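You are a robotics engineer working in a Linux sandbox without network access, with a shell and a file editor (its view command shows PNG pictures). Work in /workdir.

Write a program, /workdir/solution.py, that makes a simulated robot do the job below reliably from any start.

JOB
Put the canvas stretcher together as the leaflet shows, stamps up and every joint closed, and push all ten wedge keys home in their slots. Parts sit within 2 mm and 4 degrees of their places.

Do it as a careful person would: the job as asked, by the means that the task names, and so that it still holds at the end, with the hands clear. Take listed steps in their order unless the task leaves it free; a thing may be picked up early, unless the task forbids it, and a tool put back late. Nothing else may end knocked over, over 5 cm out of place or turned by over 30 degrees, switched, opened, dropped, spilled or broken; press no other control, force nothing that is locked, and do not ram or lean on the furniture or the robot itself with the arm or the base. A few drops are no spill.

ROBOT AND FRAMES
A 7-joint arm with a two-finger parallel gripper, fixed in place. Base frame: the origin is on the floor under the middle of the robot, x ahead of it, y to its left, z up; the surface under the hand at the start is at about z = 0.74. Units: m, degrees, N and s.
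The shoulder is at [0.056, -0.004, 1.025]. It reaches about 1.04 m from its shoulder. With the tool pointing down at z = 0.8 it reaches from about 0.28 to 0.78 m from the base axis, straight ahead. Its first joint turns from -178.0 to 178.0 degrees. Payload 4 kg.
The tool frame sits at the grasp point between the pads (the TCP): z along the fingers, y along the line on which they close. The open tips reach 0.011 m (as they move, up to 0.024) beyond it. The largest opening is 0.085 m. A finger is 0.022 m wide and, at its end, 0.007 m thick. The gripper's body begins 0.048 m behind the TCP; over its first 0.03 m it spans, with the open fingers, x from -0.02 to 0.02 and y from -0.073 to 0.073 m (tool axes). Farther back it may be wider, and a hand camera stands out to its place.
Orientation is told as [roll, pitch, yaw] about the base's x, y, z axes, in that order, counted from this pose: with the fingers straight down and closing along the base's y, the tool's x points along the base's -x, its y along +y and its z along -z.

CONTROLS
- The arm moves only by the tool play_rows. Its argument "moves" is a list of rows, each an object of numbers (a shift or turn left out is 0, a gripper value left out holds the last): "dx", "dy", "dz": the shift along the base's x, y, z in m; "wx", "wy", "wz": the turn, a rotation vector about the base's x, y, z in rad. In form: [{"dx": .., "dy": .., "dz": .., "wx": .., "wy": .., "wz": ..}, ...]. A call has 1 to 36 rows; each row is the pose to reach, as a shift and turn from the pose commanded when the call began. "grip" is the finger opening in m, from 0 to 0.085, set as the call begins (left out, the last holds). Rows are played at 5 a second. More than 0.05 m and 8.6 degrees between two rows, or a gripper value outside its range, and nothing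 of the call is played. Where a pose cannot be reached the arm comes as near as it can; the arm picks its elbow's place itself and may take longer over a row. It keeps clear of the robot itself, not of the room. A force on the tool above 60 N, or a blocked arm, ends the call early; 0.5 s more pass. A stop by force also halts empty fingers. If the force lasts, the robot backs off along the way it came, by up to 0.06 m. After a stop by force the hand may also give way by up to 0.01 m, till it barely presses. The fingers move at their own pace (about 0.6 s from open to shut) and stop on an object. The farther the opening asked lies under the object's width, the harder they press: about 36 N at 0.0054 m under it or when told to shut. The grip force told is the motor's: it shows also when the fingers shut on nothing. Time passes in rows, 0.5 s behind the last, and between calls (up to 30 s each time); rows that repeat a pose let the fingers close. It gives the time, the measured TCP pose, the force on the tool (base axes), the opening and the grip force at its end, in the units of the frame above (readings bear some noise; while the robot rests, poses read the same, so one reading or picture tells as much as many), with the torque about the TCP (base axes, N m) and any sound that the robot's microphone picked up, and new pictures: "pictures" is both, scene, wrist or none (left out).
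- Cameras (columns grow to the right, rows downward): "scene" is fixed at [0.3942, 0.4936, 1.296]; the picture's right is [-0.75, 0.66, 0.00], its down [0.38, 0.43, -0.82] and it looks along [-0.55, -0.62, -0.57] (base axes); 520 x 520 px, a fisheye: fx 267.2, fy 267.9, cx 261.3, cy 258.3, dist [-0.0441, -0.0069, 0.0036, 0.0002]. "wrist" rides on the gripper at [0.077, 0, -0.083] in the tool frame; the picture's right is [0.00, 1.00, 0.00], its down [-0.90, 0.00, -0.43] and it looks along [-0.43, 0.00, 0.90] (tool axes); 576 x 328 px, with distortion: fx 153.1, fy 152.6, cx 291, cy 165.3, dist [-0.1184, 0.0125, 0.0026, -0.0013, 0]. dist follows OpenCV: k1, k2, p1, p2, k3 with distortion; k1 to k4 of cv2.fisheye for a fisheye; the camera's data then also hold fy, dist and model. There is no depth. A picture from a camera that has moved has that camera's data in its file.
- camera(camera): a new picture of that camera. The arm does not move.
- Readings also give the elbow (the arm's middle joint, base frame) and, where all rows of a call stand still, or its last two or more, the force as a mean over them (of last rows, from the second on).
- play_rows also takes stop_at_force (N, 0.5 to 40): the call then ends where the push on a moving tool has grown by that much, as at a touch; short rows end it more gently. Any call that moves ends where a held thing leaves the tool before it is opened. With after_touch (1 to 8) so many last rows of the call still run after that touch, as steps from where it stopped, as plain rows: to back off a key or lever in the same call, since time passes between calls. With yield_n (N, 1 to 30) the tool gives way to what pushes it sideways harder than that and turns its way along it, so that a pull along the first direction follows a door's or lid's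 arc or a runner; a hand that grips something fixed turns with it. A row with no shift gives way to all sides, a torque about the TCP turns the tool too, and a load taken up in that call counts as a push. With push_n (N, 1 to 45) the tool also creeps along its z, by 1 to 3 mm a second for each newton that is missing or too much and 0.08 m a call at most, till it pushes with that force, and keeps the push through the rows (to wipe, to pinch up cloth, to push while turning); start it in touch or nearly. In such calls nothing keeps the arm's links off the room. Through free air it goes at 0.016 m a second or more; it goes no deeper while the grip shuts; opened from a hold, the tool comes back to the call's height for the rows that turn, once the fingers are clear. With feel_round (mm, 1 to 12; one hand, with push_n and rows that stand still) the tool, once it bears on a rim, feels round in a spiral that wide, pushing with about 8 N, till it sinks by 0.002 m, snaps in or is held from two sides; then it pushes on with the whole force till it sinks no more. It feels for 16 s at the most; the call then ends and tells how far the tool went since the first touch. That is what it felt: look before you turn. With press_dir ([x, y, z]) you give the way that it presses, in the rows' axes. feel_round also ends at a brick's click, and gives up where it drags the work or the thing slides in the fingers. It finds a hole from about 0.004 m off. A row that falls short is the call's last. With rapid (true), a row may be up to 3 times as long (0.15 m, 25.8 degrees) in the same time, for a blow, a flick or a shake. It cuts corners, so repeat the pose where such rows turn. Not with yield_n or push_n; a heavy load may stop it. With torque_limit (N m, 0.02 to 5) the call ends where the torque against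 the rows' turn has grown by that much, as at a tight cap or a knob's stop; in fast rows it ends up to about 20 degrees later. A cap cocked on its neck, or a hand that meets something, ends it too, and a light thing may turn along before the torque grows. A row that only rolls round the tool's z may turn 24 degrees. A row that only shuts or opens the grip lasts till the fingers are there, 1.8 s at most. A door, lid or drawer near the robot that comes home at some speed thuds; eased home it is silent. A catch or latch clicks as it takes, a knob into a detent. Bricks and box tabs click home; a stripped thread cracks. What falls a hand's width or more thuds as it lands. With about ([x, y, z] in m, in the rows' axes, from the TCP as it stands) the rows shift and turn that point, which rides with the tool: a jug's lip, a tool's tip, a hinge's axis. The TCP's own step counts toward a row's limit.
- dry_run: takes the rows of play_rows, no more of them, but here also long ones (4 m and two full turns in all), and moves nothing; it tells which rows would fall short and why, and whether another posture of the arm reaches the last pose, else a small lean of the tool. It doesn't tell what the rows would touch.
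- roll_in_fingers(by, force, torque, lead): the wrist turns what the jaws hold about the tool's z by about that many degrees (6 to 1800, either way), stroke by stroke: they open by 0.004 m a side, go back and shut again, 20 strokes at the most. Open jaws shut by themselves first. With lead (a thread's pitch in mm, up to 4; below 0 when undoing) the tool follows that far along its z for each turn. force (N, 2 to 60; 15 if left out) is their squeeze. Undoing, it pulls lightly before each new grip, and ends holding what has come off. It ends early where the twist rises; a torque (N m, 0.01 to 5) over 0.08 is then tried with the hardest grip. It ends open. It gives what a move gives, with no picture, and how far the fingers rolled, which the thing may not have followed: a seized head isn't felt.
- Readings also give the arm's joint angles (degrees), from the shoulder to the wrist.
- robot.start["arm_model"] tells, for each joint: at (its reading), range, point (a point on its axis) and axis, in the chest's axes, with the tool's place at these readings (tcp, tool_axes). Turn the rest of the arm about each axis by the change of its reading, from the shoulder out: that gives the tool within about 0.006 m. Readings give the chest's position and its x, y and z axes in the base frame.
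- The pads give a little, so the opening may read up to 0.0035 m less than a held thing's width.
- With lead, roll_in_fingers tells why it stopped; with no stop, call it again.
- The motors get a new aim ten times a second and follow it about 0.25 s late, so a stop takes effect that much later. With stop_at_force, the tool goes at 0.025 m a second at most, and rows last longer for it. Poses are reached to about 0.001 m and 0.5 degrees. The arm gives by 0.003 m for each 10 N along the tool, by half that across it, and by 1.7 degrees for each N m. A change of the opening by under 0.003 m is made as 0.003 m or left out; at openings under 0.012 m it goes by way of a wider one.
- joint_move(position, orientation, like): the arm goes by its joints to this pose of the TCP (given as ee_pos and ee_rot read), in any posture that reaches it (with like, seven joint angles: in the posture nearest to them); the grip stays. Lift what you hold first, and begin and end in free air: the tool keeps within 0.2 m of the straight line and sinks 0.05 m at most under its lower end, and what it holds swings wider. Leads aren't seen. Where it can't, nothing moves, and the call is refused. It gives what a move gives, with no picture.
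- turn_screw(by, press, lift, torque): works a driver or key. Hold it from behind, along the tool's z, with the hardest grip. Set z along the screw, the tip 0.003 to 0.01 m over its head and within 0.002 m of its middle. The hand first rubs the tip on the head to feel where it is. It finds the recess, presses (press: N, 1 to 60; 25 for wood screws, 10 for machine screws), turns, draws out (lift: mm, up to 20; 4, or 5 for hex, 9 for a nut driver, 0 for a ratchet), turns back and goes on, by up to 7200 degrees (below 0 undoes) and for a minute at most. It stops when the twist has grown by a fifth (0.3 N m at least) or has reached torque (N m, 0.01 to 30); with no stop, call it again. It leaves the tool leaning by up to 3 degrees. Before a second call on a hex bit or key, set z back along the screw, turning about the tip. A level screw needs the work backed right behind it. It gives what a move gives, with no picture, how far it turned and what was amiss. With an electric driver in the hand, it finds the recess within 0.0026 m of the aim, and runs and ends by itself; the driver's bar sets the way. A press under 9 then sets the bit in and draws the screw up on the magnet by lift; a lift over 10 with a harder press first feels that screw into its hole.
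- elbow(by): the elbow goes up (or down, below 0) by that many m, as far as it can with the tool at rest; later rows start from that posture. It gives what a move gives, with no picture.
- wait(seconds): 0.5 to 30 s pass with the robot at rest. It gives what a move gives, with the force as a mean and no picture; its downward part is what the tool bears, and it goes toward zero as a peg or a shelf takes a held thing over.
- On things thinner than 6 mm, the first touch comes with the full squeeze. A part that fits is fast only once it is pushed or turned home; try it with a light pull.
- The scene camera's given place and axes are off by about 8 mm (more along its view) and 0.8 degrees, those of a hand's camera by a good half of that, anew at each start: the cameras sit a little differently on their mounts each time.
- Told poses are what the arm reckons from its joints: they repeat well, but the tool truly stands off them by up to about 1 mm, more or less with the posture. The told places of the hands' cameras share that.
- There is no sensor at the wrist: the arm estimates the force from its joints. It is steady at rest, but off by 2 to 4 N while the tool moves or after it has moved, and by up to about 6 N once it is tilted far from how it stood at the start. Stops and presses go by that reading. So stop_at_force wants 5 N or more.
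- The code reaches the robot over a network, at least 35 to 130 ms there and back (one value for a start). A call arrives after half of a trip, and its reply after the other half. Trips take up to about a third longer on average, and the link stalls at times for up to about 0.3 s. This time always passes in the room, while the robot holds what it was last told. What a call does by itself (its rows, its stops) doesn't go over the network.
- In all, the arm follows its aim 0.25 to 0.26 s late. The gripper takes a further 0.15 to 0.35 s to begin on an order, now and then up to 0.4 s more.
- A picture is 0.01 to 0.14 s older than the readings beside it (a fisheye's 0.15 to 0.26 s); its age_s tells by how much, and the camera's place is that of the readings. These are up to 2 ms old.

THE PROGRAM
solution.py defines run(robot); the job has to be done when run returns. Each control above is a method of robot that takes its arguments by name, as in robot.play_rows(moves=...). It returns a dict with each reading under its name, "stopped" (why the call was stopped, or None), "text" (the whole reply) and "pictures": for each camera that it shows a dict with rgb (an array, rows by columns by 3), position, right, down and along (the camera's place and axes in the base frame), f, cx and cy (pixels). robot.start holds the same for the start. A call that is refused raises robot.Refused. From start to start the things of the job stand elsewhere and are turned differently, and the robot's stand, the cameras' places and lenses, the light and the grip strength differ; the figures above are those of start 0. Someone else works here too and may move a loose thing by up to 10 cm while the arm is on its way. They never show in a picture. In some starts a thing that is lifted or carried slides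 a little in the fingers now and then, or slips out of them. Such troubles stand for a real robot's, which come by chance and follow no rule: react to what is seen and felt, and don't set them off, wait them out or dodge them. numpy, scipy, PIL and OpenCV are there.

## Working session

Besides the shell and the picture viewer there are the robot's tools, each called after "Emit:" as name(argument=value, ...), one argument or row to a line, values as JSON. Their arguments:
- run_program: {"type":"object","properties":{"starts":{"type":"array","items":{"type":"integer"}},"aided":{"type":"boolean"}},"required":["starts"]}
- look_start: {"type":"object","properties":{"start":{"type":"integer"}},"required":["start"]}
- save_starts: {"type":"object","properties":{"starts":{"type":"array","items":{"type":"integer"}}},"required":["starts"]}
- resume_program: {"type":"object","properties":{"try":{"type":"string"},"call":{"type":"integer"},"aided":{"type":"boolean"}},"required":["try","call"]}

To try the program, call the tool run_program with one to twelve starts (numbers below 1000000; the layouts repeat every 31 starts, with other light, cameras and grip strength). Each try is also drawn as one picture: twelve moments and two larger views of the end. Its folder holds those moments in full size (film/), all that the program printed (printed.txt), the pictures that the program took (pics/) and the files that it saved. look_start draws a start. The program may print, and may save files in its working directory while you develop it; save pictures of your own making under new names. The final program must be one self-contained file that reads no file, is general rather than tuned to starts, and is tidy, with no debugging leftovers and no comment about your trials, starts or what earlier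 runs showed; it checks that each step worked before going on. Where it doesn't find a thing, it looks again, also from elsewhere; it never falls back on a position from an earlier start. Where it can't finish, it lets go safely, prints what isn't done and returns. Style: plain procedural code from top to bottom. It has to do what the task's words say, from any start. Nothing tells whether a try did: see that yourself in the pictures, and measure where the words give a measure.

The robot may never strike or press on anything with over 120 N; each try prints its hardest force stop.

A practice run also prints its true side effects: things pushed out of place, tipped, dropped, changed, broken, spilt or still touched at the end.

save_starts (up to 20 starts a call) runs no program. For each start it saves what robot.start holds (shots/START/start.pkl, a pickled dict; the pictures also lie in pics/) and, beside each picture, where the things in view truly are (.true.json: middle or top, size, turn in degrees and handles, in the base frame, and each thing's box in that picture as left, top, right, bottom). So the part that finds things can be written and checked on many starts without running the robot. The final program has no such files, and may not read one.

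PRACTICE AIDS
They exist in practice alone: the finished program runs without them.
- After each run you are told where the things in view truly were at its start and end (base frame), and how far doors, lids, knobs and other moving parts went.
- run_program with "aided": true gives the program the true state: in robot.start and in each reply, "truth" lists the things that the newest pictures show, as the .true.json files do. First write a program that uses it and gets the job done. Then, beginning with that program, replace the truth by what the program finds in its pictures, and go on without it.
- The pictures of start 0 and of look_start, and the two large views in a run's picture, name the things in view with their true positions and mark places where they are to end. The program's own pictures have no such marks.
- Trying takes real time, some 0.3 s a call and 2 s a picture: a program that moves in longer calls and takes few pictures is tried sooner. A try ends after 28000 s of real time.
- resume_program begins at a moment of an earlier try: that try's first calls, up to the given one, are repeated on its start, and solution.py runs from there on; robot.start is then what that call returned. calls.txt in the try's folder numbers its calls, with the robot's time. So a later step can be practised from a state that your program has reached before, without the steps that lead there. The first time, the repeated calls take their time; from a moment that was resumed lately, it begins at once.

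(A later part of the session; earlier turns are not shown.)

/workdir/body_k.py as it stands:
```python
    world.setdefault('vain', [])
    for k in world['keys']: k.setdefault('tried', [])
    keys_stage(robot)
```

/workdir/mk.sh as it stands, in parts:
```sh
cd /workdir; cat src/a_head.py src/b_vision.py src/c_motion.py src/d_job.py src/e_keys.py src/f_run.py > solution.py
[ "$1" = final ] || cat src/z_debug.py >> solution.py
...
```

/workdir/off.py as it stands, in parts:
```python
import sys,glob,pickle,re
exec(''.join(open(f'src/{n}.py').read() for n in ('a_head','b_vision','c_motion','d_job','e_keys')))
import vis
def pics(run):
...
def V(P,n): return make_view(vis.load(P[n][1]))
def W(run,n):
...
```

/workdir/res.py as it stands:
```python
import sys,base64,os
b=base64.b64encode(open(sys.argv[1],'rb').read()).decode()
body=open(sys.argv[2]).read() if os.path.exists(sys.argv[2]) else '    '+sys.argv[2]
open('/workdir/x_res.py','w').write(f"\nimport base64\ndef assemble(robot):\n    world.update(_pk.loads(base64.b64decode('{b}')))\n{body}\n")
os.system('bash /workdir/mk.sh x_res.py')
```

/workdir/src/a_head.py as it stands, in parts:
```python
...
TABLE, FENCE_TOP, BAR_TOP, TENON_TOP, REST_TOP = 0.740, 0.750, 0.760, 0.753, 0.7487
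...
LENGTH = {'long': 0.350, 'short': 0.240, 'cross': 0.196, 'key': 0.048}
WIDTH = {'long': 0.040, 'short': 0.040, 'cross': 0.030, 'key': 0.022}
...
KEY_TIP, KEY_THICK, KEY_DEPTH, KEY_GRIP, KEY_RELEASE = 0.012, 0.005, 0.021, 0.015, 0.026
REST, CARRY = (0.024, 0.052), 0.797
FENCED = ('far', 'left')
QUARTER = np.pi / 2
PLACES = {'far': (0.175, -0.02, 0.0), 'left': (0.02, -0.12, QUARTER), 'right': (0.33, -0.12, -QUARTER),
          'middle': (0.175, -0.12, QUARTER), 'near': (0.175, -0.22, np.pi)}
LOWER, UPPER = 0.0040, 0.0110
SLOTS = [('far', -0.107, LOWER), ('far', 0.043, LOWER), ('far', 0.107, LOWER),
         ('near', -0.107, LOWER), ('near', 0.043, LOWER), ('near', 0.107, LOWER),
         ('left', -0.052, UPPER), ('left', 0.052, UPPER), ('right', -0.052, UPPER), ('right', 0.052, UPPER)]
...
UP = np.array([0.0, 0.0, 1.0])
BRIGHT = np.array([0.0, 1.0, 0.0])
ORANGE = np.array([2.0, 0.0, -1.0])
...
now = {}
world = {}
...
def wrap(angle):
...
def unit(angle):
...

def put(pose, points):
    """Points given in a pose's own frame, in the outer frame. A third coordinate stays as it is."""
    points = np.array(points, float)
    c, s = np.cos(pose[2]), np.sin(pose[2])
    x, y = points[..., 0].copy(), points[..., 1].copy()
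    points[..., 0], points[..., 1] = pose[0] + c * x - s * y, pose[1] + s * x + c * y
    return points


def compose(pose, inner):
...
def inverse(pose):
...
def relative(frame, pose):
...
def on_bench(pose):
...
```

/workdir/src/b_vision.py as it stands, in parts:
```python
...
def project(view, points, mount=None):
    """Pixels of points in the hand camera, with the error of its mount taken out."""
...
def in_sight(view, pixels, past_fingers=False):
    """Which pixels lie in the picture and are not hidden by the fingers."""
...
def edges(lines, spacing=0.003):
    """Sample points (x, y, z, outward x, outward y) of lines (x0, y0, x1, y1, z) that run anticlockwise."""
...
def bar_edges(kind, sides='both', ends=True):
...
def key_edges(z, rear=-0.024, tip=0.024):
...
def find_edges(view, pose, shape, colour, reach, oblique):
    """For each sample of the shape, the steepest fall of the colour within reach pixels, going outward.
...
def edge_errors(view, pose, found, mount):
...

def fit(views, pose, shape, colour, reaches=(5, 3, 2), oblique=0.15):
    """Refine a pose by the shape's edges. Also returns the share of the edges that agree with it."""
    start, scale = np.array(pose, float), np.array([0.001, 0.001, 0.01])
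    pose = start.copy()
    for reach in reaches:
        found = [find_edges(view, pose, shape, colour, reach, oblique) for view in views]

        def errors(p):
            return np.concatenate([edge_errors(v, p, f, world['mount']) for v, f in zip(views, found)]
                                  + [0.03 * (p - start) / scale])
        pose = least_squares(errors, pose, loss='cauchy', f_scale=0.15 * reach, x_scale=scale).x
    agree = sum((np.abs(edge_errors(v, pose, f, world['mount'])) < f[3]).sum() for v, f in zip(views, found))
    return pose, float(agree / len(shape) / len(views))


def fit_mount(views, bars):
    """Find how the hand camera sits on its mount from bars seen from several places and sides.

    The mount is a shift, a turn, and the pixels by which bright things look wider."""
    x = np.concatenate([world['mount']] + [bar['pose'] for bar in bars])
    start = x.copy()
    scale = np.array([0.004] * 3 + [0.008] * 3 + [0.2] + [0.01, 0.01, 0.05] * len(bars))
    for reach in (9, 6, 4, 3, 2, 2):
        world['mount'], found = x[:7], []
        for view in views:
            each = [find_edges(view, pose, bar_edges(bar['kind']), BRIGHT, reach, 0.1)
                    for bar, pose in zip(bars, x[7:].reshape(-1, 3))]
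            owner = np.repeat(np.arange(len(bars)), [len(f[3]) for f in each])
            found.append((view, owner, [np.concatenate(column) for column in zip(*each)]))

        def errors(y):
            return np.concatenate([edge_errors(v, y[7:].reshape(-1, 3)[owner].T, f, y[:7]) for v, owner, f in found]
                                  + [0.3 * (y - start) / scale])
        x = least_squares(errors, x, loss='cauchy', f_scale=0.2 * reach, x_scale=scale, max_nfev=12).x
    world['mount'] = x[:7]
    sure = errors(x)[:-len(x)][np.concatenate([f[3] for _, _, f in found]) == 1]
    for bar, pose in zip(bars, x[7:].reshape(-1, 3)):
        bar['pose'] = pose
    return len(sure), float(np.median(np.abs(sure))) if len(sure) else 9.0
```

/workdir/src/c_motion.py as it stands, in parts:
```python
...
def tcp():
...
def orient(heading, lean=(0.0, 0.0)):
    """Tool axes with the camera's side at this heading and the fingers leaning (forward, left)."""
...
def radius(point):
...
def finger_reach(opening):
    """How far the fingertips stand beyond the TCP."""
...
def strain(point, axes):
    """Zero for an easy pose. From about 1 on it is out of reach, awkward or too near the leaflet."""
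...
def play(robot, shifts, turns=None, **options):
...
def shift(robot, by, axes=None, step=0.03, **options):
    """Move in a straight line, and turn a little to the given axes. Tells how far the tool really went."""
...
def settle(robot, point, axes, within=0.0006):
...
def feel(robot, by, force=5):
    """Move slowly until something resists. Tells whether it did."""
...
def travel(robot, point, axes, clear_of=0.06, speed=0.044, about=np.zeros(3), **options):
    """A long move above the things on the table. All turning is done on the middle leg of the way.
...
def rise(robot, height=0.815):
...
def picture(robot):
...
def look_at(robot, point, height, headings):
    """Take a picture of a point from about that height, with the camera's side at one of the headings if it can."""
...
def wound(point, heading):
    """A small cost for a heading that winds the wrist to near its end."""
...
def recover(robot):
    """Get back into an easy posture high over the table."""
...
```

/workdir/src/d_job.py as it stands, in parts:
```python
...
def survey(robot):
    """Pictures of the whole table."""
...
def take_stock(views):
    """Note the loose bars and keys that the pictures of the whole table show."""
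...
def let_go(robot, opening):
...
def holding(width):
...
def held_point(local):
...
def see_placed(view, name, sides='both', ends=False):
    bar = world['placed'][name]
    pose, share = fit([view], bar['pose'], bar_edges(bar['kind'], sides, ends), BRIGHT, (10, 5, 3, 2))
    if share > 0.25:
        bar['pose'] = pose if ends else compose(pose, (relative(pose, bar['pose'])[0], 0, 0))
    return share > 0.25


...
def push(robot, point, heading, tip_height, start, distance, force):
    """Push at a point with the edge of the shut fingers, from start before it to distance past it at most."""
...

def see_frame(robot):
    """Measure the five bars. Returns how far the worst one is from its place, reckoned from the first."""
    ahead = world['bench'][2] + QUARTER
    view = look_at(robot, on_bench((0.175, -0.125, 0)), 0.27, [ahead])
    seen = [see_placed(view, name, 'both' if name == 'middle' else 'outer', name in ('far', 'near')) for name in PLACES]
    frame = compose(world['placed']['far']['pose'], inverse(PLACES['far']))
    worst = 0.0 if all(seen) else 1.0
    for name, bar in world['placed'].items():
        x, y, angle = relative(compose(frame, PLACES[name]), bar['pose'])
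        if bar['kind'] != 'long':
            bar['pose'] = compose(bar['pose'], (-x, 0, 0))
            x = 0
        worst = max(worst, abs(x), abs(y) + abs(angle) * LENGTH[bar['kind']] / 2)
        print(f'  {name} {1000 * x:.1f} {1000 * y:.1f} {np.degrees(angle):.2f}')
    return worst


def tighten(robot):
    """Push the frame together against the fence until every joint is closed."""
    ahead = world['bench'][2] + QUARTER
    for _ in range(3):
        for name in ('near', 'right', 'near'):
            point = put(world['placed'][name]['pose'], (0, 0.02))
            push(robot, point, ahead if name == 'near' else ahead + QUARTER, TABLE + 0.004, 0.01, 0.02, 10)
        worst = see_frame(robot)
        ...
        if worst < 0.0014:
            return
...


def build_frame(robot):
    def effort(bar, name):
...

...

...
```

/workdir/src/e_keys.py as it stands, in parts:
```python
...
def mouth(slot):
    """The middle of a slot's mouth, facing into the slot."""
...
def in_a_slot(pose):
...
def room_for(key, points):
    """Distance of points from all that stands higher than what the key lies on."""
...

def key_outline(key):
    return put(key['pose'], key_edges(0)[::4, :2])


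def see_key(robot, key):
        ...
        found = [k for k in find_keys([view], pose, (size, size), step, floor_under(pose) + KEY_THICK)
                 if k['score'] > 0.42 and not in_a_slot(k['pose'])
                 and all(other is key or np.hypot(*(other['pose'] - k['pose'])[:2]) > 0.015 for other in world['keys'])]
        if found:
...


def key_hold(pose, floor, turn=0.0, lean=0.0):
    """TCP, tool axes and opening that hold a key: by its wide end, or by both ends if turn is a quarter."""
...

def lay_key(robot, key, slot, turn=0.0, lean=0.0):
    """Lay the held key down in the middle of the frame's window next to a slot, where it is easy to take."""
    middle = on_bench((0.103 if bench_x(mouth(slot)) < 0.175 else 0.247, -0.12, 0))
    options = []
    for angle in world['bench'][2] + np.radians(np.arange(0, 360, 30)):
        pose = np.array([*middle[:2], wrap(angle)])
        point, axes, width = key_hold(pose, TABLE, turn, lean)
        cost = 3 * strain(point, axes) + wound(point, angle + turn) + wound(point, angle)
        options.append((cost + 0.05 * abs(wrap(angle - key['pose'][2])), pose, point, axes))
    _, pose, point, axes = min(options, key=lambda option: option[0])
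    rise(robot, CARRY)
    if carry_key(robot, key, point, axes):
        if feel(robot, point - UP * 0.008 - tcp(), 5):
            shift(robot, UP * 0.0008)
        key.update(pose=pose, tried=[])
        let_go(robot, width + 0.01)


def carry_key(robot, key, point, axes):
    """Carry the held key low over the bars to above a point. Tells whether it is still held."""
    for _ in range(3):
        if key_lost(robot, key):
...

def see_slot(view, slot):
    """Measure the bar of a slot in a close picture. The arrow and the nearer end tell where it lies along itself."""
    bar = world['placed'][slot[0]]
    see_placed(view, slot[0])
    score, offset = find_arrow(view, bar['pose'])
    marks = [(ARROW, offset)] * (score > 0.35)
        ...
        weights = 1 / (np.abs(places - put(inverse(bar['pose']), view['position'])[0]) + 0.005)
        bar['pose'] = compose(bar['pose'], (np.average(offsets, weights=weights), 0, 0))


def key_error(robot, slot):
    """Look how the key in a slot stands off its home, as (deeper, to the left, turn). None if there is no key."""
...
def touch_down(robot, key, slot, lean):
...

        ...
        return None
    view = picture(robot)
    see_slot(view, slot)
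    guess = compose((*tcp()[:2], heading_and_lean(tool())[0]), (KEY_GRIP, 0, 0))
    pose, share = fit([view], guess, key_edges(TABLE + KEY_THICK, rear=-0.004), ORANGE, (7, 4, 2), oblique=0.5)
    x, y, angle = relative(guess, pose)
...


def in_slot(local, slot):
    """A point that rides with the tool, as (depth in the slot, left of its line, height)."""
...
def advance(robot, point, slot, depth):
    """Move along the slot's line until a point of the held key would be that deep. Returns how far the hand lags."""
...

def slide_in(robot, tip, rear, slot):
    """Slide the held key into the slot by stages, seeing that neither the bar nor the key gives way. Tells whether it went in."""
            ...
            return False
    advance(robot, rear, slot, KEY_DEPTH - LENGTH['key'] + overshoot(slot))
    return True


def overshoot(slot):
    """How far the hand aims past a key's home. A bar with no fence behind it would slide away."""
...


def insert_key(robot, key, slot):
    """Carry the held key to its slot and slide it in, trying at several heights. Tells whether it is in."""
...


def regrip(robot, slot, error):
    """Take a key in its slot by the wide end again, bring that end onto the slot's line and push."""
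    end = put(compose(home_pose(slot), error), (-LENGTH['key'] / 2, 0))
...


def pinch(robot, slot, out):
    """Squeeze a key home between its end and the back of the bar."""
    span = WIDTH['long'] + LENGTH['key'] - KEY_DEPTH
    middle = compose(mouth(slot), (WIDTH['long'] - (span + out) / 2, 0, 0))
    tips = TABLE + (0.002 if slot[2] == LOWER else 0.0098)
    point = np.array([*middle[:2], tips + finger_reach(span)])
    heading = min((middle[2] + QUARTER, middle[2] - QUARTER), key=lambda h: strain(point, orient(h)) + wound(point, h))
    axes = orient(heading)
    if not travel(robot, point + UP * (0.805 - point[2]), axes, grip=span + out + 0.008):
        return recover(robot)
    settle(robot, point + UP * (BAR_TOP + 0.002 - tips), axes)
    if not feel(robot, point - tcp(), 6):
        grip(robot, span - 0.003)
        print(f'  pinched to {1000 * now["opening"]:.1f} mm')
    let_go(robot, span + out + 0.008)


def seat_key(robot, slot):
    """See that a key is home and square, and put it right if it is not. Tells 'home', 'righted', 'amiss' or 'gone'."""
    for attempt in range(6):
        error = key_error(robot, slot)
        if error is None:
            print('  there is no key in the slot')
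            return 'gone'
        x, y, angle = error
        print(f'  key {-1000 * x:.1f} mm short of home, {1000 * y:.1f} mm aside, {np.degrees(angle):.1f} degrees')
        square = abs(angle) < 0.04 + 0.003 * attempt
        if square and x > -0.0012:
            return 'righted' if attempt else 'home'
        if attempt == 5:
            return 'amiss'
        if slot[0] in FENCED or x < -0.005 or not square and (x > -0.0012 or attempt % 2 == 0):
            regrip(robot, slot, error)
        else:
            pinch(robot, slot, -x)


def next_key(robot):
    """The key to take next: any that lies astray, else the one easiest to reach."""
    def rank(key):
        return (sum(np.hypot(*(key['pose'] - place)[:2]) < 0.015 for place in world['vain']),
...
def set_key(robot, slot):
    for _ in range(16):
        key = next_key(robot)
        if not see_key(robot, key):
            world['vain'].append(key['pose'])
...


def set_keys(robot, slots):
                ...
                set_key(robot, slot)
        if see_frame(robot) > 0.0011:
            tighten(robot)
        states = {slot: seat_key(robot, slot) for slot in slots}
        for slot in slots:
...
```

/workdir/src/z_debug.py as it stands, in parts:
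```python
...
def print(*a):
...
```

```bash
cd /workdir; python - <<'EOF'
def sub(f,a,b,n=1):
    s=open(f).read(); assert a in s,(f,a); open(f,'w').write(s.replace(a,b,n))
v='src/b_vision.py'
s=open(v).read(); i=s.index('def fit(views'); j=s.index('def fit_mount')
s=s[:i]+'''def fit(views, pose, shape, colour, reaches=(5, 3, 2), oblique=0.15):
    """Refine a pose by the shape's edges. Also returns the share of the edges that agree with it.

    Colours bleed over their edges, by a number of pixels that is fitted along with the pose."""
    start, scale = np.array([*pose, 0.0]), np.array([0.001, 0.001, 0.01, 0.1])
    x = start.copy()

    def misses(p):
        mount = world['mount'] + np.eye(7)[6] * p[3] * (colour is not BRIGHT)
        return np.concatenate([edge_errors(v, p[:3], f, mount) for v, f in zip(views, found)])
    for reach in reaches:
        found = [find_edges(view, x[:3], shape, colour, reach, oblique) for view in views]
        x = least_squares(lambda p: np.append(misses(p), 0.03 * (p - start) / scale), x,
                          loss='cauchy', f_scale=0.15 * reach, x_scale=scale).x
    agree = np.abs(misses(x)) < np.concatenate([f[3] for f in found])
    return x[:3], float(agree.sum() / len(shape) / len(views))


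def sweep(view, pose, shape):
    """The pose at which a bright shape's edges show best, among those shifted sideways and turned a little."""
    shape = shape[in_sight(view, project(view, put(pose, shape[:, :3])))]
    if not len(shape):
        return pose
    poses = np.array([compose(pose, (0, y, angle)) for y in np.arange(-0.021, 0.022, 0.0015) for angle in np.arange(-0.1, 0.11, 0.01)])
    shades = []
    for side in (-0.002, 0.002):
        points = np.tile(shape[:, :3] + side * np.c_[shape[:, 3:], np.zeros(len(shape))], (len(poses), 1, 1))
        pixels = project(view, put(poses.T[..., None], points))
        shades.append(np.log(map_coordinates(view['rgb'] @ BRIGHT, [pixels[..., 1], pixels[..., 0]], order=1, mode='nearest') + 6))
    return poses[np.tanh((shades[0] - shades[1]) / 0.5).mean(1).argmax()]


'''+s[j:]
open(v,'w').write(s)
d='src/d_job.py'
sub(d,"""    pose, share = fit([view], bar['pose'], bar_edges(bar['kind'], sides, ends), BRIGHT, (10, 5, 3, 2))
    if share > 0.25:
        bar['pose'] = pose if ends else compose(pose, (relative(pose, bar['pose'])[0], 0, 0))
    return share > 0.25""","""    pose = bar['pose'] if name == 'far' else sweep(view, bar['pose'], bar_edges(bar['kind'], 'both', False))
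    pose, share = fit([view], pose, bar_edges(bar['kind'], sides, ends), BRIGHT, (8, 5, 3, 2) if ends else (5, 3, 2))
    if share > 0.25:
        bar['pose'] = pose if ends else compose(pose, (relative(pose, bar['pose'])[0], 0, 0))
    return share > 0.25""")
EOF
python t4.py | cut -c1-40
cat > t5.py <<'EOF'
from off import *
import time
P=pics('020'); W('020',133)
for n in (145,155,157,163,172):
    view=V(P,n); t=time.time(); ok=see_placed(view,'near'); a=world['placed']['near']['pose'].copy(); see_slot(view,SLOTS[4]); print(n,ok,(a*(1000,1000,57.3)).round(1),(world['placed']['near']['pose']*(1000,1000,57.3)).round(1),round(time.time()-t,2))
EOF
python t5.py
```

```text
020 30 0 [-0.56  0.1   0.4 ] 1.0 key wid
020 60 1 [-0.79  0.27  0.35] 1.0 key wid
020 91 2 [-0.78 -0.19  1.49] 1.0 key wid
020 102 2 [-0.78 -0.53  1.25] 1.0 key wi
020 133 3 [-0.97  0.21  0.34] 0.99 key w
020 326 0 [-1.68  0.17  0.83] 1.0 key wi
020 336 0 [-0.69  0.41  0.78] 1.0 key wi
020 339 1 [-1.06  0.25  0.08] 1.0 key wi
020 349 1 [-0.63  0.41  0.66] 1.0 key wi
020 352 2 [-1.07 -0.29  1.33] 1.0 key wi
020 364 2 [-0.55 -0.2   1.03] 1.0 key wi
018 31 0 [-0.5  -0.87  1.67] 1.0 key wid
018 59 1 [-0.88  0.61  0.51] 1.0 key wid
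018 88 2 [-0.25  0.59 -2.02] 1.0 key wid
018 104 2 [-0.44  0.53 -1.06] 1.0 key wi
018 146 3 [ 0.13 -0.34  0.19] 0.96 key w
018 195 4 [-0.32 -0.14 -1.76] 0.99 key w
018 298 5 [-0.03  0.   -1.8 ] 1.0 key wi
018 329 6 [-0.03 -0.97 -2.16] 0.84 key w
018 374 7 [-0.07 -0.06 -0.87] 0.83 key w
145 True [319.8  81.2  89.6] [319.8  80.8  89.7] 0.16
155 True [319.7  80.8  89.6] [319.7  81.   89.6] 0.14
157 True [312.   80.6  92.5] [312.   80.3  92.5] 0.15
163 True [304.1  79.6  95.3] [304.2  78.6  95.3] 0.16
172 True [304.1  78.5  95.4] [304.1  78.6  95.4] 0.17
```

```bash
cd /workdir; python - <<'EOF'
def sub(f,a,b,n=1):
    s=open(f).read(); assert a in s,(f,a); open(f,'w').write(s.replace(a,b,n))
def rep(f,name,nxt,new):
    s=open(f).read(); i=s.index('def '+name+'('); j=s.index('def '+nxt+'(',i) if nxt else len(s)
    open(f,'w').write(s[:i]+new.strip('\n')+('\n\n\n' if nxt else '\n')+s[j:])
e='src/e_keys.py'
sub(e,'''                 if k['score'] > 0.42 and not in_a_slot(k['pose'])
                 and all(other is key or np.hypot(*(other['pose'] - k['pose'])[:2]) > 0.015 for other in world['keys'])]''',
'''                 if k['score'] > 0.42 and not in_a_slot(k['pose']) and (apart(k['pose'], pose) < 0.015 or all(
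                     other is key or apart(other['pose'], k['pose']) > 0.015 for other in world['keys']))]''')
rep(e,'lay_key','carry_key','''
def lay_key(robot, key, slot, turn=0.0, lean=0.0):
    """Lay the held key down in one of the frame's windows, where it is easy to take."""
    key['floor'], options = TABLE, []
    for x, y in [(x, y) for x in (0.1, 0.25) for y in (-0.12, -0.1, -0.14)]:
        for angle in np.radians(np.arange(0, 360, 30)):
            pose = on_bench((x, y, angle))
            point, axes, width = key_hold(pose, TABLE, turn, lean)
            cost = (3 * strain(point, axes) + wound(point, pose[2] + turn) + wound(point, pose[2])
                    + 0.05 * abs(wrap(pose[2] - key['pose'][2])) + 2 * apart(pose, mouth(slot))
                    + 200 * max(0, 0.022 - room_for(key, key_outline(pose)).min())
                    + sum(apart(pose, other['pose']) < 0.09 for other in world['keys'] if other is not key))
            options.append((cost, pose, point, axes))
    _, pose, point, axes = min(options, key=lambda option: option[0])
    rise(robot, CARRY)
    if carry_key(robot, key, point, axes):
        if feel(robot, point - UP * 0.008 - tcp(), 5):
            shift(robot, UP * 0.0008)
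        key.update(pose=pose, tried=[])
        let_go(robot, width + 0.01)
''')
sub(e,"def key_outline(key):\n    return put(key['pose'], key_edges(0)[::4, :2])","def key_outline(pose):\n    return put(pose, key_edges(0)[::4, :2])")
sub(e,"key_outline(key)","key_outline(key['pose'])",9)
sub(e,"""    see_placed(view, slot[0])
    score, offset""","""    if not see_placed(view, slot[0]):
        return False
    score, offset""")
sub(e,"""        bar['pose'] = compose(bar['pose'], (np.average(offsets, weights=weights), 0, 0))
""","""        bar['pose'] = compose(bar['pose'], (np.average(offsets, weights=weights), 0, 0))
    return True
""")
sub(e,"""    see_slot(view, slot)
    home, best""","""    if not see_slot(view, slot):
        see_frame(robot)
        view = look_at(robot, compose(mouth(slot), (-0.01, 0, 0)), 0.135, [mouth(slot)[2]])
        see_slot(view, slot)
    home, best""")
rep(e,'slide_in','overshoot','''
def has_swung(view, tip, rear):
    """Whether the held key has turned in the fingers since its two ends were measured."""
    a, b = held_point(tip), held_point(rear)
    guess = np.array([*(a + b)[:2] / 2, np.arctan2(*(a - b)[1::-1])])
    pose, share = fit([view], guess, key_edges(a[2] + KEY_THICK, rear=-0.004, tip=0.012), ORANGE, (7, 4, 2), oblique=0.5)
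    aside = put(relative(guess, pose), (0.004, 0))[1]
    print(f'  swing {1000 * aside:.1f} mm, edges {share:.2f}')
    return share < 0.4 or abs(aside) > 0.0013


def slide_in(robot, tip, rear, slot):
    """Slide the held key into the slot by stages, seeing that neither the bar nor the key gives way. Tells whether it went in."""
    if has_swung(picture(robot), tip, rear):
        return False
    for depth, point, least in ((0.004, tip, 0.0023), (0.013, (tip + rear) / 2, 0.009)):
        before = mouth(slot)
        lag = advance(robot, point, slot, depth - np.linalg.norm(point - tip))
        view = picture(robot)
        seen = see_slot(view, slot)
        x, y, z = in_slot(tip, slot)
        print(f'  {1000 * (z - TABLE):.1f} mm high the key is {1000 * x:.1f} mm in, {1000 * y:.1f} aside')
        if not seen or x < least or not holding(WIDTH['key']) or point is tip and has_swung(view, tip, rear):
            shift(robot, -unit(before[2]) * (lag + x + 0.006), step=0.005)
            return False
    if slot[0] in FENCED or relative(before, mouth(slot))[0] < 0.0015:
        advance(robot, rear, slot, KEY_DEPTH - LENGTH['key'] + (0.0035 if slot[0] in FENCED else 0.0005))
    return True
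''')
s=open(e).read(); i=s.index('def overshoot'); j=s.index('def insert_key'); open(e,'w').write(s[:i]+s[j:])
sub(e,"""    view = picture(robot)
    see_slot(view, slot)
    guess""","""    view = picture(robot)
    if not see_slot(view, slot):
        return None
    guess""")
sub(e,"advance(robot, rear, slot, KEY_DEPTH - LENGTH['key'] + overshoot(slot))",
 "advance(robot, rear, slot, KEY_DEPTH - LENGTH['key'] + 0.0035 if slot[0] in FENCED else in_slot(rear, slot)[0])")
sub(e,'''"""Take a key in its slot by the wide end again, bring that end onto the slot's line and push."""''',
 '''"""Take a key in its slot by the wide end again and bring that end onto the slot's line. Push if the fence is behind."""''')
rep(e,'pinch','set_key','''
def pinch(robot, slot, out):
    """Squeeze a key home between its end and the back of the bar. The hand rises as the closing fingers reach down."""
    span = WIDTH['long'] + LENGTH['key'] - KEY_DEPTH
    middle = compose(mouth(slot), (WIDTH['long'] - (span + out) / 2, 0, 0))
    tips, wide = TABLE + (0.0015 if slot[2] == LOWER else 0.0098), min(0.085, span + out + 0.008)
    stages = [opening for opening in (span + 0.008, span + 0.004) if opening < span + out - 0.001] + [span]
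    point = np.array([*middle[:2], tips + finger_reach(stages[0])])
    heading = min((middle[2] + QUARTER, middle[2] - QUARTER), key=lambda h: strain(point, orient(h)) + wound(point, h))
    axes = orient(heading)
    if not travel(robot, point + UP * (0.805 - point[2]), axes, grip=wide):
        return recover(robot)
    settle(robot, np.array([*middle[:2], BAR_TOP + 0.003 + finger_reach(wide)]), axes, 0.001)
    if not feel(robot, point - tcp(), 6):
        for opening in stages:
            rows = np.tile(UP * (tips + finger_reach(opening) - tcp()[2]), (4, 1))
            play(robot, rows, grip=opening - 0.003 * (opening == span))
        print(f'  pinched to {1000 * now["opening"]:.1f} mm')
    let_go(robot, span + 0.008)


def seat_key(robot, slot):
    """See that a key is home and square, and put it right if it is not. Tells 'home', 'righted', 'amiss' or 'gone'."""
    name, x, level = slot
    covered = any(other[2] > level and apart(mouth(other), mouth(slot)) < 0.05 for other in world['filled'])
    for attempt in range(6):
        error = key_error(robot, slot)
        if error is None:
            print('  there is no key in the slot')
            return 'gone'
        out, turn = -error[0], abs(error[2])
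        print(f'  key {1000 * out:.1f} mm short of home, {1000 * error[1]:.1f} mm aside, {np.degrees(error[2]):.1f} degrees')
        home, square = out < 0.0013 + 0.0001 * attempt, turn < (0.055 if covered else 0.042 + 0.003 * attempt)
        if home and square:
            return 'righted' if attempt else 'home'
        if attempt == 5 or covered and home:
            return 'amiss'
        if covered and name in FENCED:
            end = compose(mouth((name, x - 0.009 * np.sign(x))), (KEY_DEPTH - LENGTH['key'] - out, 0, 0))
            push(robot, end, end[2], TABLE + 0.002, 0.006, out + 0.006, 7)
        elif covered:
            pinch(robot, (name, x - 0.013 * np.sign(x), level), out)
        elif name in FENCED or home or not square and attempt % 2 == 0:
            regrip(robot, slot, error)
        else:
            pinch(robot, slot, out)


def next_key(robot, slot):
    """The key to take next: the nearest that lies astray, else the one easiest to reach."""
    def rank(key):
        on_rest = any(apart(key['pose'], rest) < 0.01 for rest in world['rests'])
        return (sum(apart(key['pose'], place) < 0.015 for place in world['vain']), on_rest,
                radius(key['pose']) if on_rest else apart(key['pose'], mouth(slot)))
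    for _ in range(3):
        if world['keys']:
            return min(world['keys'], key=rank)
        take_stock(survey(robot))
    raise RuntimeError('a key was not found')
''')
sub(e,"        key = next_key(robot)\n","        if frame_error() > 0.005:\n            tighten(robot)\n        key = next_key(robot, slot)\n")
sub(e,"""        if see_frame(robot) > 0.0011:
            tighten(robot)
""","        tighten(robot)\n")
d='src/d_job.py'
rep(d,'see_frame','build_frame','''
def frame_error():
    """How far the worst bar is from its place, reckoned from the first one."""
    frame = compose(world['placed']['far']['pose'], inverse(PLACES['far']))
    worst = 0.0
    for name, bar in world['placed'].items():
        x, y, angle = np.abs(relative(compose(frame, PLACES[name]), bar['pose']))
        worst = max(worst, x * (bar['kind'] == 'long'), y + angle * LENGTH[bar['kind']] / 2)
    return worst


def see_frame(robot):
    """Measure the five bars from above. Tells whether all were seen."""
    view = look_at(robot, on_bench((0.175, -0.125, 0)), 0.27, [world['bench'][2] + QUARTER])
    seen = [see_placed(view, name, 'both' if name == 'middle' else 'outer', name in ('far', 'near')) for name in PLACES]
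    frame = compose(world['placed']['far']['pose'], inverse(PLACES['far']))
    for name in ('left', 'right', 'middle'):
        bar = world['placed'][name]
        bar['pose'] = compose(bar['pose'], (relative(bar['pose'], compose(frame, PLACES[name]))[0], 0, 0))
    print('  ' + ' '.join(f'{n} {np.round(relative(compose(frame, PLACES[n]), b["pose"]) * (1000, 1000, 57.3), 1)}' for n, b in world['placed'].items()))
    return all(seen)


def tighten(robot):
    """Push the frame together against the fence until every joint is closed."""
    ahead = world['bench'][2] + QUARTER
    for _ in range(4):
        if frame_error() > 0.003:
            see_frame(robot)
        for name in ('near', 'right', 'near'):
            point = put(world['placed'][name]['pose'], (0, 0.02))
            push(robot, point, ahead if name == 'near' else ahead + QUARTER, TABLE + 0.004, 0.01, 0.025, 10)
        seen = see_frame(robot)
        print(f'frame: the worst bar is {1000 * frame_error():.1f} mm from its place')
        if seen and frame_error() < 0.0017:
            return
    raise RuntimeError('the joints would not close')
''')
import re
for f in ('b_vision','c_motion','d_job','e_keys'):
    p=f'src/{f}.py'; s=open(p).read()
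    s=re.sub(r"np\.hypot\(\*\(((?:[\w\[\]']|\(slot\))+) - ([\w\[\]']+)\)\[:2\]\)",r"apart(\1, \2)",s); open(p,'w').write(s)
sub('src/a_head.py',"def put(pose, points):","def apart(a, b):\n    return np.hypot(a[0] - b[0], a[1] - b[1])\n\n\ndef put(pose, points):")
EOF
grep -n "hypot(\*" src/*.py; python res.py runs/016_start5/w_end.pkl body_k.py
```

```text
src/z_debug.py:21:                _log.write('   T '+' '.join(f"{t['name'][0]}{t['centre']}{t['yaw']:.0f}/{t['tilt']}" for t in out['truth'] if t['name'][:4] in('long','shor','cros','wedg') and np.hypot(*(np.array(t['centre'][:2])-tcp()[:2]))<0.45)+'\n')
```

Emit:
resume_program(
  try="016_start5",
  call=251,
  aided=true,
)

```text
start 5: the program ran to its end; ended at 1709 s after 1052 calls; force stops 0; side effects: none; picture: runs/021_start5/film.png
truly, at the start (base frame, m): short stretcher bar middle [0.454, 0.568, 0.75], turned -179.0 degrees; short stretcher bar middle [0.385, -0.245, 0.75], turned 174.0 degrees; crossbar middle [0.321, 0.14, 0.75], turned 90.0 degrees; long stretcher bar middle [0.48, -0.467, 0.75], turned -18.0 degrees; wedge key middle [0.23, 0.335, 0.751], turned -163.0 degrees; wedge key middle [0.231, -0.315, 0.751], turned -8.0 degrees; wedge key middle [0.28, 0.351, 0.751], turned -163.0 degrees; wedge key middle [0.283, -0.322, 0.751], turned -8.0 degrees; wedge key middle [0.329, 0.366, 0.751], turned -163.0 degrees; wedge key middle [0.334, -0.329, 0.751], turned -8.0 degrees; wedge key middle [0.379, 0.382, 0.751], turned -163.0 degrees; wedge key middle [0.386, -0.336, 0.751], turned -8.0 degrees; wedge key middle [0.429, 0.397, 0.751], turned -163.0 degrees; wedge key middle [0.437, -0.343, 0.751], turned -8.0 degrees; long stretcher bar middle [0.486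, 0.05, 0.75], turned -91.0 degrees; key rest middle [0.328, 0.369, 0.744], turned -73.0 degrees
truly, at the end (base frame, m): short stretcher bar middle [0.419, 0.235, 0.75], turned 0.0 degrees; short stretcher bar middle [0.421, -0.075, 0.75], turned -180.0 degrees; crossbar middle [0.421, 0.08, 0.75], turned 0.0 degrees; long stretcher bar middle [0.32, 0.08, 0.75], turned 90.0 degrees; wedge key middle [0.497, 0.037, 0.746], turned -90.0 degrees; wedge key middle [0.345, -0.027, 0.746], turned 91.0 degrees; wedge key middle [0.497, -0.027, 0.746], turned -90.0 degrees; wedge key middle [0.343, 0.187, 0.746], turned 89.0 degrees; wedge key middle [0.344, 0.123, 0.746], turned 91.0 degrees; wedge key middle [0.367, 0.212, 0.753], turned -1.0 degrees; wedge key middle [0.369, -0.051, 0.753], turned 180.0 degrees; wedge key middle [0.473, -0.051, 0.753], turned 180.0 degrees; long stretcher bar middle [0.52, 0.08, 0.75], turned -90.0 degrees; leaflet middle [0.698, 0.093, 0.873], turned -96.0 degrees; key rest middle [0.329, 0.369, 0.744], turned -73.0 degrees; key rest middle [0.334, -0.332, 0.744], turned -98.0 degrees
## [1052] all False
```

```bash
cd /workdir; grep '^##' runs/021_start5/log.txt | grep -v 'swing -\?0\.[0-7]' | sed 's/ mm short of home,/ s/; s/ mm aside,/ a/; s/ degrees//; s/mm high the key is//; s/^## //' | cut -c1-130 | head -220
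```

```text
[0] key 1
[2]   key at [ 0.2316 -0.3155  1.437   0.7487] shape 0.90 edges 1.00
[9]   stopped: stopped in row 24: the held thing left the tool; the commanded pose is now the measured one
[9]   the key has slipped out
[12]   key at [0.4341 0.1665 0.2833 0.74  ] shape 0.86 edges 1.00
[21]   in the hand: -1.4 and 0.1 mm, 1.0 off, edges 0.90
[33]   4.0  4.1 mm in, -0.4 aside
[35]   4.3  13.6 mm in, 0.3 aside
[41]   key 0.8 s 0.6 a -0.4
[41] key 2
[44]   key at [ 0.23    0.3358 -1.2615  0.7487] shape 0.92 edges 0.99
[53]   in the hand: -0.2 and -0.0 mm, 0.3 off, edges 0.91
[65]   3.8  3.8 mm in, -0.7 aside
[67]   3.9  13.6 mm in, -0.1 aside
[73]   key 0.8 s -0.1 a -0.5
[73] key 3
[76]   key at [ 0.2829 -0.3223  1.439   0.7487] shape 0.93 edges 1.00
[85]   in the hand: -0.9 and 0.4 mm, 0.7 off, edges 0.88
[97]   4.0  5.1 mm in, 0.5 aside
[99]   3.9  12.5 mm in, 0.1 aside
[105]   key 0.9 s -0.0 a 0.7
[105] key 4
[108]   key at [ 0.2802  0.3509 -1.2691  0.7487] shape 0.95 edges 1.00
[117]   in the hand: -0.5 and -0.5 mm, -1.2 off, edges 0.93
[129]   3.9  2.8 mm in, 0.2 aside
[131]   3.7  12.4 mm in, -0.0 aside
[137]   key 0.8 s 0.1 a 0.3
[137] key 5
[140]   key at [ 0.3344 -0.3294  1.4368  0.7487] shape 0.91 edges 1.00
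[149]   in the hand: 0.0 and -0.1 mm, 0.6 off, edges 0.93
[160]   3.5  2.9 mm in, -0.3 aside
[162]   4.2  7.7 mm in, -1.0 aside
[167]   in the hand: -0.6 and 1.6 mm, 3.4 off, edges 0.91
[178]   3.2  2.9 mm in, -0.8 aside
[180]   3.1  14.1 mm in, 1.1 aside
[186]   key 1.5 s -0.4 a 0.3
[191]   pinched to 67.3 mm
[196]   key 0.5 s 0.1 a -0.3
[196] key 6
[200]   far [0. 0. 0.] right [ 0.   1.3 -0.1] left [ 0.   0.5 -0.1] middle [-0.   0.2  0. ] near [-0.   5.2  1.3]
[220]   far [-0. -0.  0.] right [ 0.   0.3 -0.1] left [-0.   0.3  0. ] middle [ 0.   0.1 -0.1] near [-0.  -0.3 -0.1]
[220] frame: the worst bar is 0.5 mm from its place
[222]   key at [ 0.3299  0.3665 -1.2693  0.7487] shape 0.90 edges 0.96
[232]   in the hand: 0.8 and -1.0 mm, -1.3 off, edges 0.94
[243]   4.0  3.5 mm in, -0.9 aside
[245]   4.0  13.4 mm in, 0.8 aside
[251]   key 0.9 s -0.4 a -0.1
[273]   far [-0.  0.  0.] right [-0.   0.2  0. ] left [-0.   0.2  0. ] middle [ 0.   0.3 -0.1] near [ 0.1 -0.2  0.2]
[273] frame: the worst bar is 0.8 mm from its place
[275]   key 0.9 s 0.3 a -1.0
[278]   key 0.6 s 0.0 a 0.5
[281]   key 0.7 s 0.2 a 0.6
[285]   key 1.8 s 0.2 a 0.1
[290]   pinched to 67.7 mm
[295]   key 0.5 s 0.3 a -0.4
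[298]   key 1.4 s 0.1 a -0.2
[304]   pinched to 67.3 mm
[309]   key 0.6 s 0.2 a -0.4
[312]   key 1.5 s -0.3 a -0.4
[316]   pinched to 67.3 mm
[321]   key 0.7 s -0.2 a -0.7
[343]   far [0. 0. 0.] right [ 0.   0.2 -0.1] left [ 0.   0.4 -0. ] middle [-0.   0.   0.2] near [ 0.3 -0.2 -0.1]
[343] frame: the worst bar is 0.6 mm from its place
[345]   key 0.7 s 0.6 a 0.3
[348]   key 0.8 s 0.1 a 0.4
[351]   key 0.8 s 0.0 a 1.1
[355]   key 0.8 s 0.3 a -0.7
[358]   key 0.9 s 0.4 a -0.6
[361]   key 0.8 s -0.0 a -1.0
[361] lower True
[361] key 7
[365]   key at [ 0.3857 -0.3361  1.4358  0.7487] shape 0.93 edges 1.00
[374]   in the hand: 0.1 and -0.5 mm, -0.8 off, edges 0.93
[385]   11.5  3.1 mm in, 1.5 aside
[387]   11.4  13.9 mm in, 0.0 aside
[393]   key 0.1 s -0.5 a -2.3
[393] key 8
[396]   key at [ 0.3794  0.382  -1.2672  0.7487] shape 0.94 edges 0.98
[405]   in the hand: 0.1 and 0.1 mm, 2.0 off, edges 0.91
[416]   10.8  3.8 mm in, -0.9 aside
[418]   11.1  13.1 mm in, 0.2 aside
[424]   key -0.0 s -0.6 a 1.3
[424] key 9
[427]   key at [ 0.4377 -0.3435  1.439   0.7487] shape 0.93 edges 1.00
[437]   in the hand: -0.5 and -0.1 mm, -0.7 off, edges 0.93
[449]   11.0  4.0 mm in, 1.0 aside
[451]   11.3  13.2 mm in, -0.1 aside
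[457]   key 0.3 s 0.3 a -0.4
[457] key 10
[460]   key at [ 0.4291  0.3976 -1.2665  0.7487] shape 0.94 edges 0.98
[469]   in the hand: -0.3 and -0.9 mm, -1.2 off, edges 0.93
[480]   10.8  3.6 mm in, -0.9 aside
[482]   11.1  13.2 mm in, -0.5 aside
[488]   key 4.6 s 0.8 a -2.4
[492]   pinched to 67.7 mm
[497]   key 0.3 s 0.2 a 1.2
[518]   far [0. 0. 0.] right [ 0.   0.3 -0. ] left [ 0.   0.4 -0. ] middle [ 0.   0.1 -0.1] near [0.1 0.  0. ]
[518] frame: the worst bar is 0.4 mm from its place
[520]   key 0.5 s 0.3 a -0.6
[523]   key 0.7 s 0.1 a 0.4
[526]   key 0.5 s -0.1 a 0.2
[530]   key 0.8 s 0.2 a -1.6
[533]   key 0.9 s 0.3 a -0.8
[536]   key 0.7 s 0.3 a 1.1
[540]   key 0.0 s -0.5 a -2.7
[550]   key -0.0 s -0.4 a -2.9
[560]   key 0.5 s 0.2 a -2.7
[563]   key 0.2 s -1.0 a 0.6
[567]   key 0.5 s 0.7 a -0.9
[570]   key 0.3 s 0.3 a 1.7
[590]   far [-0.  0.  0.] right [ 0.   0.1 -0.1] left [-0.   0.2  0. ] middle [ 0.   0.1 -0. ] near [-0.   0.1  0.1]
[590] frame: the worst bar is 0.4 mm from its place
[592]   key 0.6 s 0.4 a -0.8
[595]   key 0.7 s 0.1 a 0.2
[598]   key 0.8 s -0.1 a 0.4
[602]   key 0.6 s 0.2 a -2.1
[605]   key 1.0 s 0.2 a -1.3
[608]   key 0.7 s 0.5 a 1.7
[612]   key -0.1 s -0.1 a -3.4
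[624]   key 0.4 s -0.1 a -3.8
[636]   key 0.5 s -0.0 a -5.0
[646]   key 0.4 s 0.0 a -4.4
[656]   key 0.6 s 0.2 a -3.9
[666]   key 0.2 s 0.1 a -4.5
[669]   key 0.1 s -1.3 a 0.2
[673]   key 0.4 s 0.7 a -0.8
[676]   key 0.5 s 0.1 a 1.4
[697]   far [-0. -0.  0.] right [ 0.   0.2 -0.1] left [-0.   0.4  0. ] middle [ 0.   0.1 -0. ] near [ 0.2  0.1 -0. ]
[697] frame: the worst bar is 0.4 mm from its place
[699]   key 0.8 s 0.4 a -1.4
[702]   key 0.6 s 0.3 a 1.0
[705]   key 0.6 s 0.0 a 1.2
[709]   key 1.1 s 0.4 a -0.9
[712]   key 1.8 s 0.4 a -0.3
[717]   pinched to 67.3 mm
[722]   key 0.6 s 0.4 a -0.3
[725]   key 1.6 s 0.0 a -0.6
[729]   pinched to 67.3 mm
[734]   key 0.3 s 0.2 a 0.8
[737]   key 0.1 s 0.1 a -4.9
[749]   key 0.2 s 0.0 a -4.6
[759]   key 0.7 s 0.1 a -4.2
[771]   key 0.2 s -0.0 a -4.7
[782]   key 0.2 s 0.0 a -4.7
[794]   key 0.5 s 0.1 a -4.1
[797]   key 0.5 s -1.1 a 1.4
[801]   key 0.5 s 0.9 a -0.8
[804]   key 0.3 s 0.2 a 1.6
[825]   far [ 0. -0.  0.] right [ 0.   0.2 -0. ] left [ 0.   0.3 -0.1] middle [-0.   0.   0.1] near [ 0.1 -0.4 -0.3]
[825] frame: the worst bar is 1.4 mm from its place
[827]   key 1.1 s 0.3 a -1.5
[830]   key 0.7 s 0.0 a -0.1
[833]   key 0.9 s -0.2 a 0.3
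[837]   key 1.5 s -0.1 a -2.9
[842]   pinched to 67.3 mm
[847]   key 0.7 s 0.2 a 0.2
[850]   key 0.9 s 0.2 a -0.9
[853]   key 0.5 s 0.6 a 1.3
[857]   key 0.4 s 0.2 a -4.5
[867]   key 0.3 s -0.2 a -3.9
[877]   key 0.4 s 0.1 a -4.6
[889]   key 0.4 s 0.1 a -4.4
[899]   key 0.2 s 0.1 a -4.3
[909]   key 0.3 s 0.2 a -4.1
[912]   key 1.7 s -0.8 a -1.7
[924]   key 0.2 s -1.5 a 0.4
[928]   key 0.5 s 0.8 a -0.9
[931]   key 0.6 s 0.1 a 1.3
[951]   far [-0. -0.  0.] right [ 0.   0.1 -0.1] left [ 0.   0.5 -0.2] middle [-0.  -0.1 -0. ] near [ 0.4 -0.3 -0.1]
[951] frame: the worst bar is 0.9 mm from its place
[953]   key 0.5 s 0.2 a -1.8
[956]   key 0.6 s 0.1 a -0.0
[959]   key 0.7 s -0.0 a 0.7
[963]   key 1.0 s 0.1 a -0.2
[966]   key 1.6 s 0.3 a -0.5
[970]   pinched to 67.7 mm
[975]   key 0.7 s 0.3 a -0.2
[978]   key 1.6 s 0.1 a -1.2
[982]   pinched to 67.7 mm
[987]   key 0.5 s 0.1 a -0.4
[990]   key 0.8 s -0.4 a -2.8
[1000]   key 0.2 s -0.2 a -3.8
[1011]   key -0.0 s -0.0 a -4.7
[1021]   key 0.4 s -0.0 a -4.8
[1032]   key 0.2 s 0.1 a -3.8
[1042]   key 0.6 s -0.0 a -4.9
[1045]   key 0.7 s -0.9 a 1.5
[1049]   key 0.4 s 0.7 a -1.0
[1052]   key 0.8 s 0.1 a 0.9
[1052] all False
```

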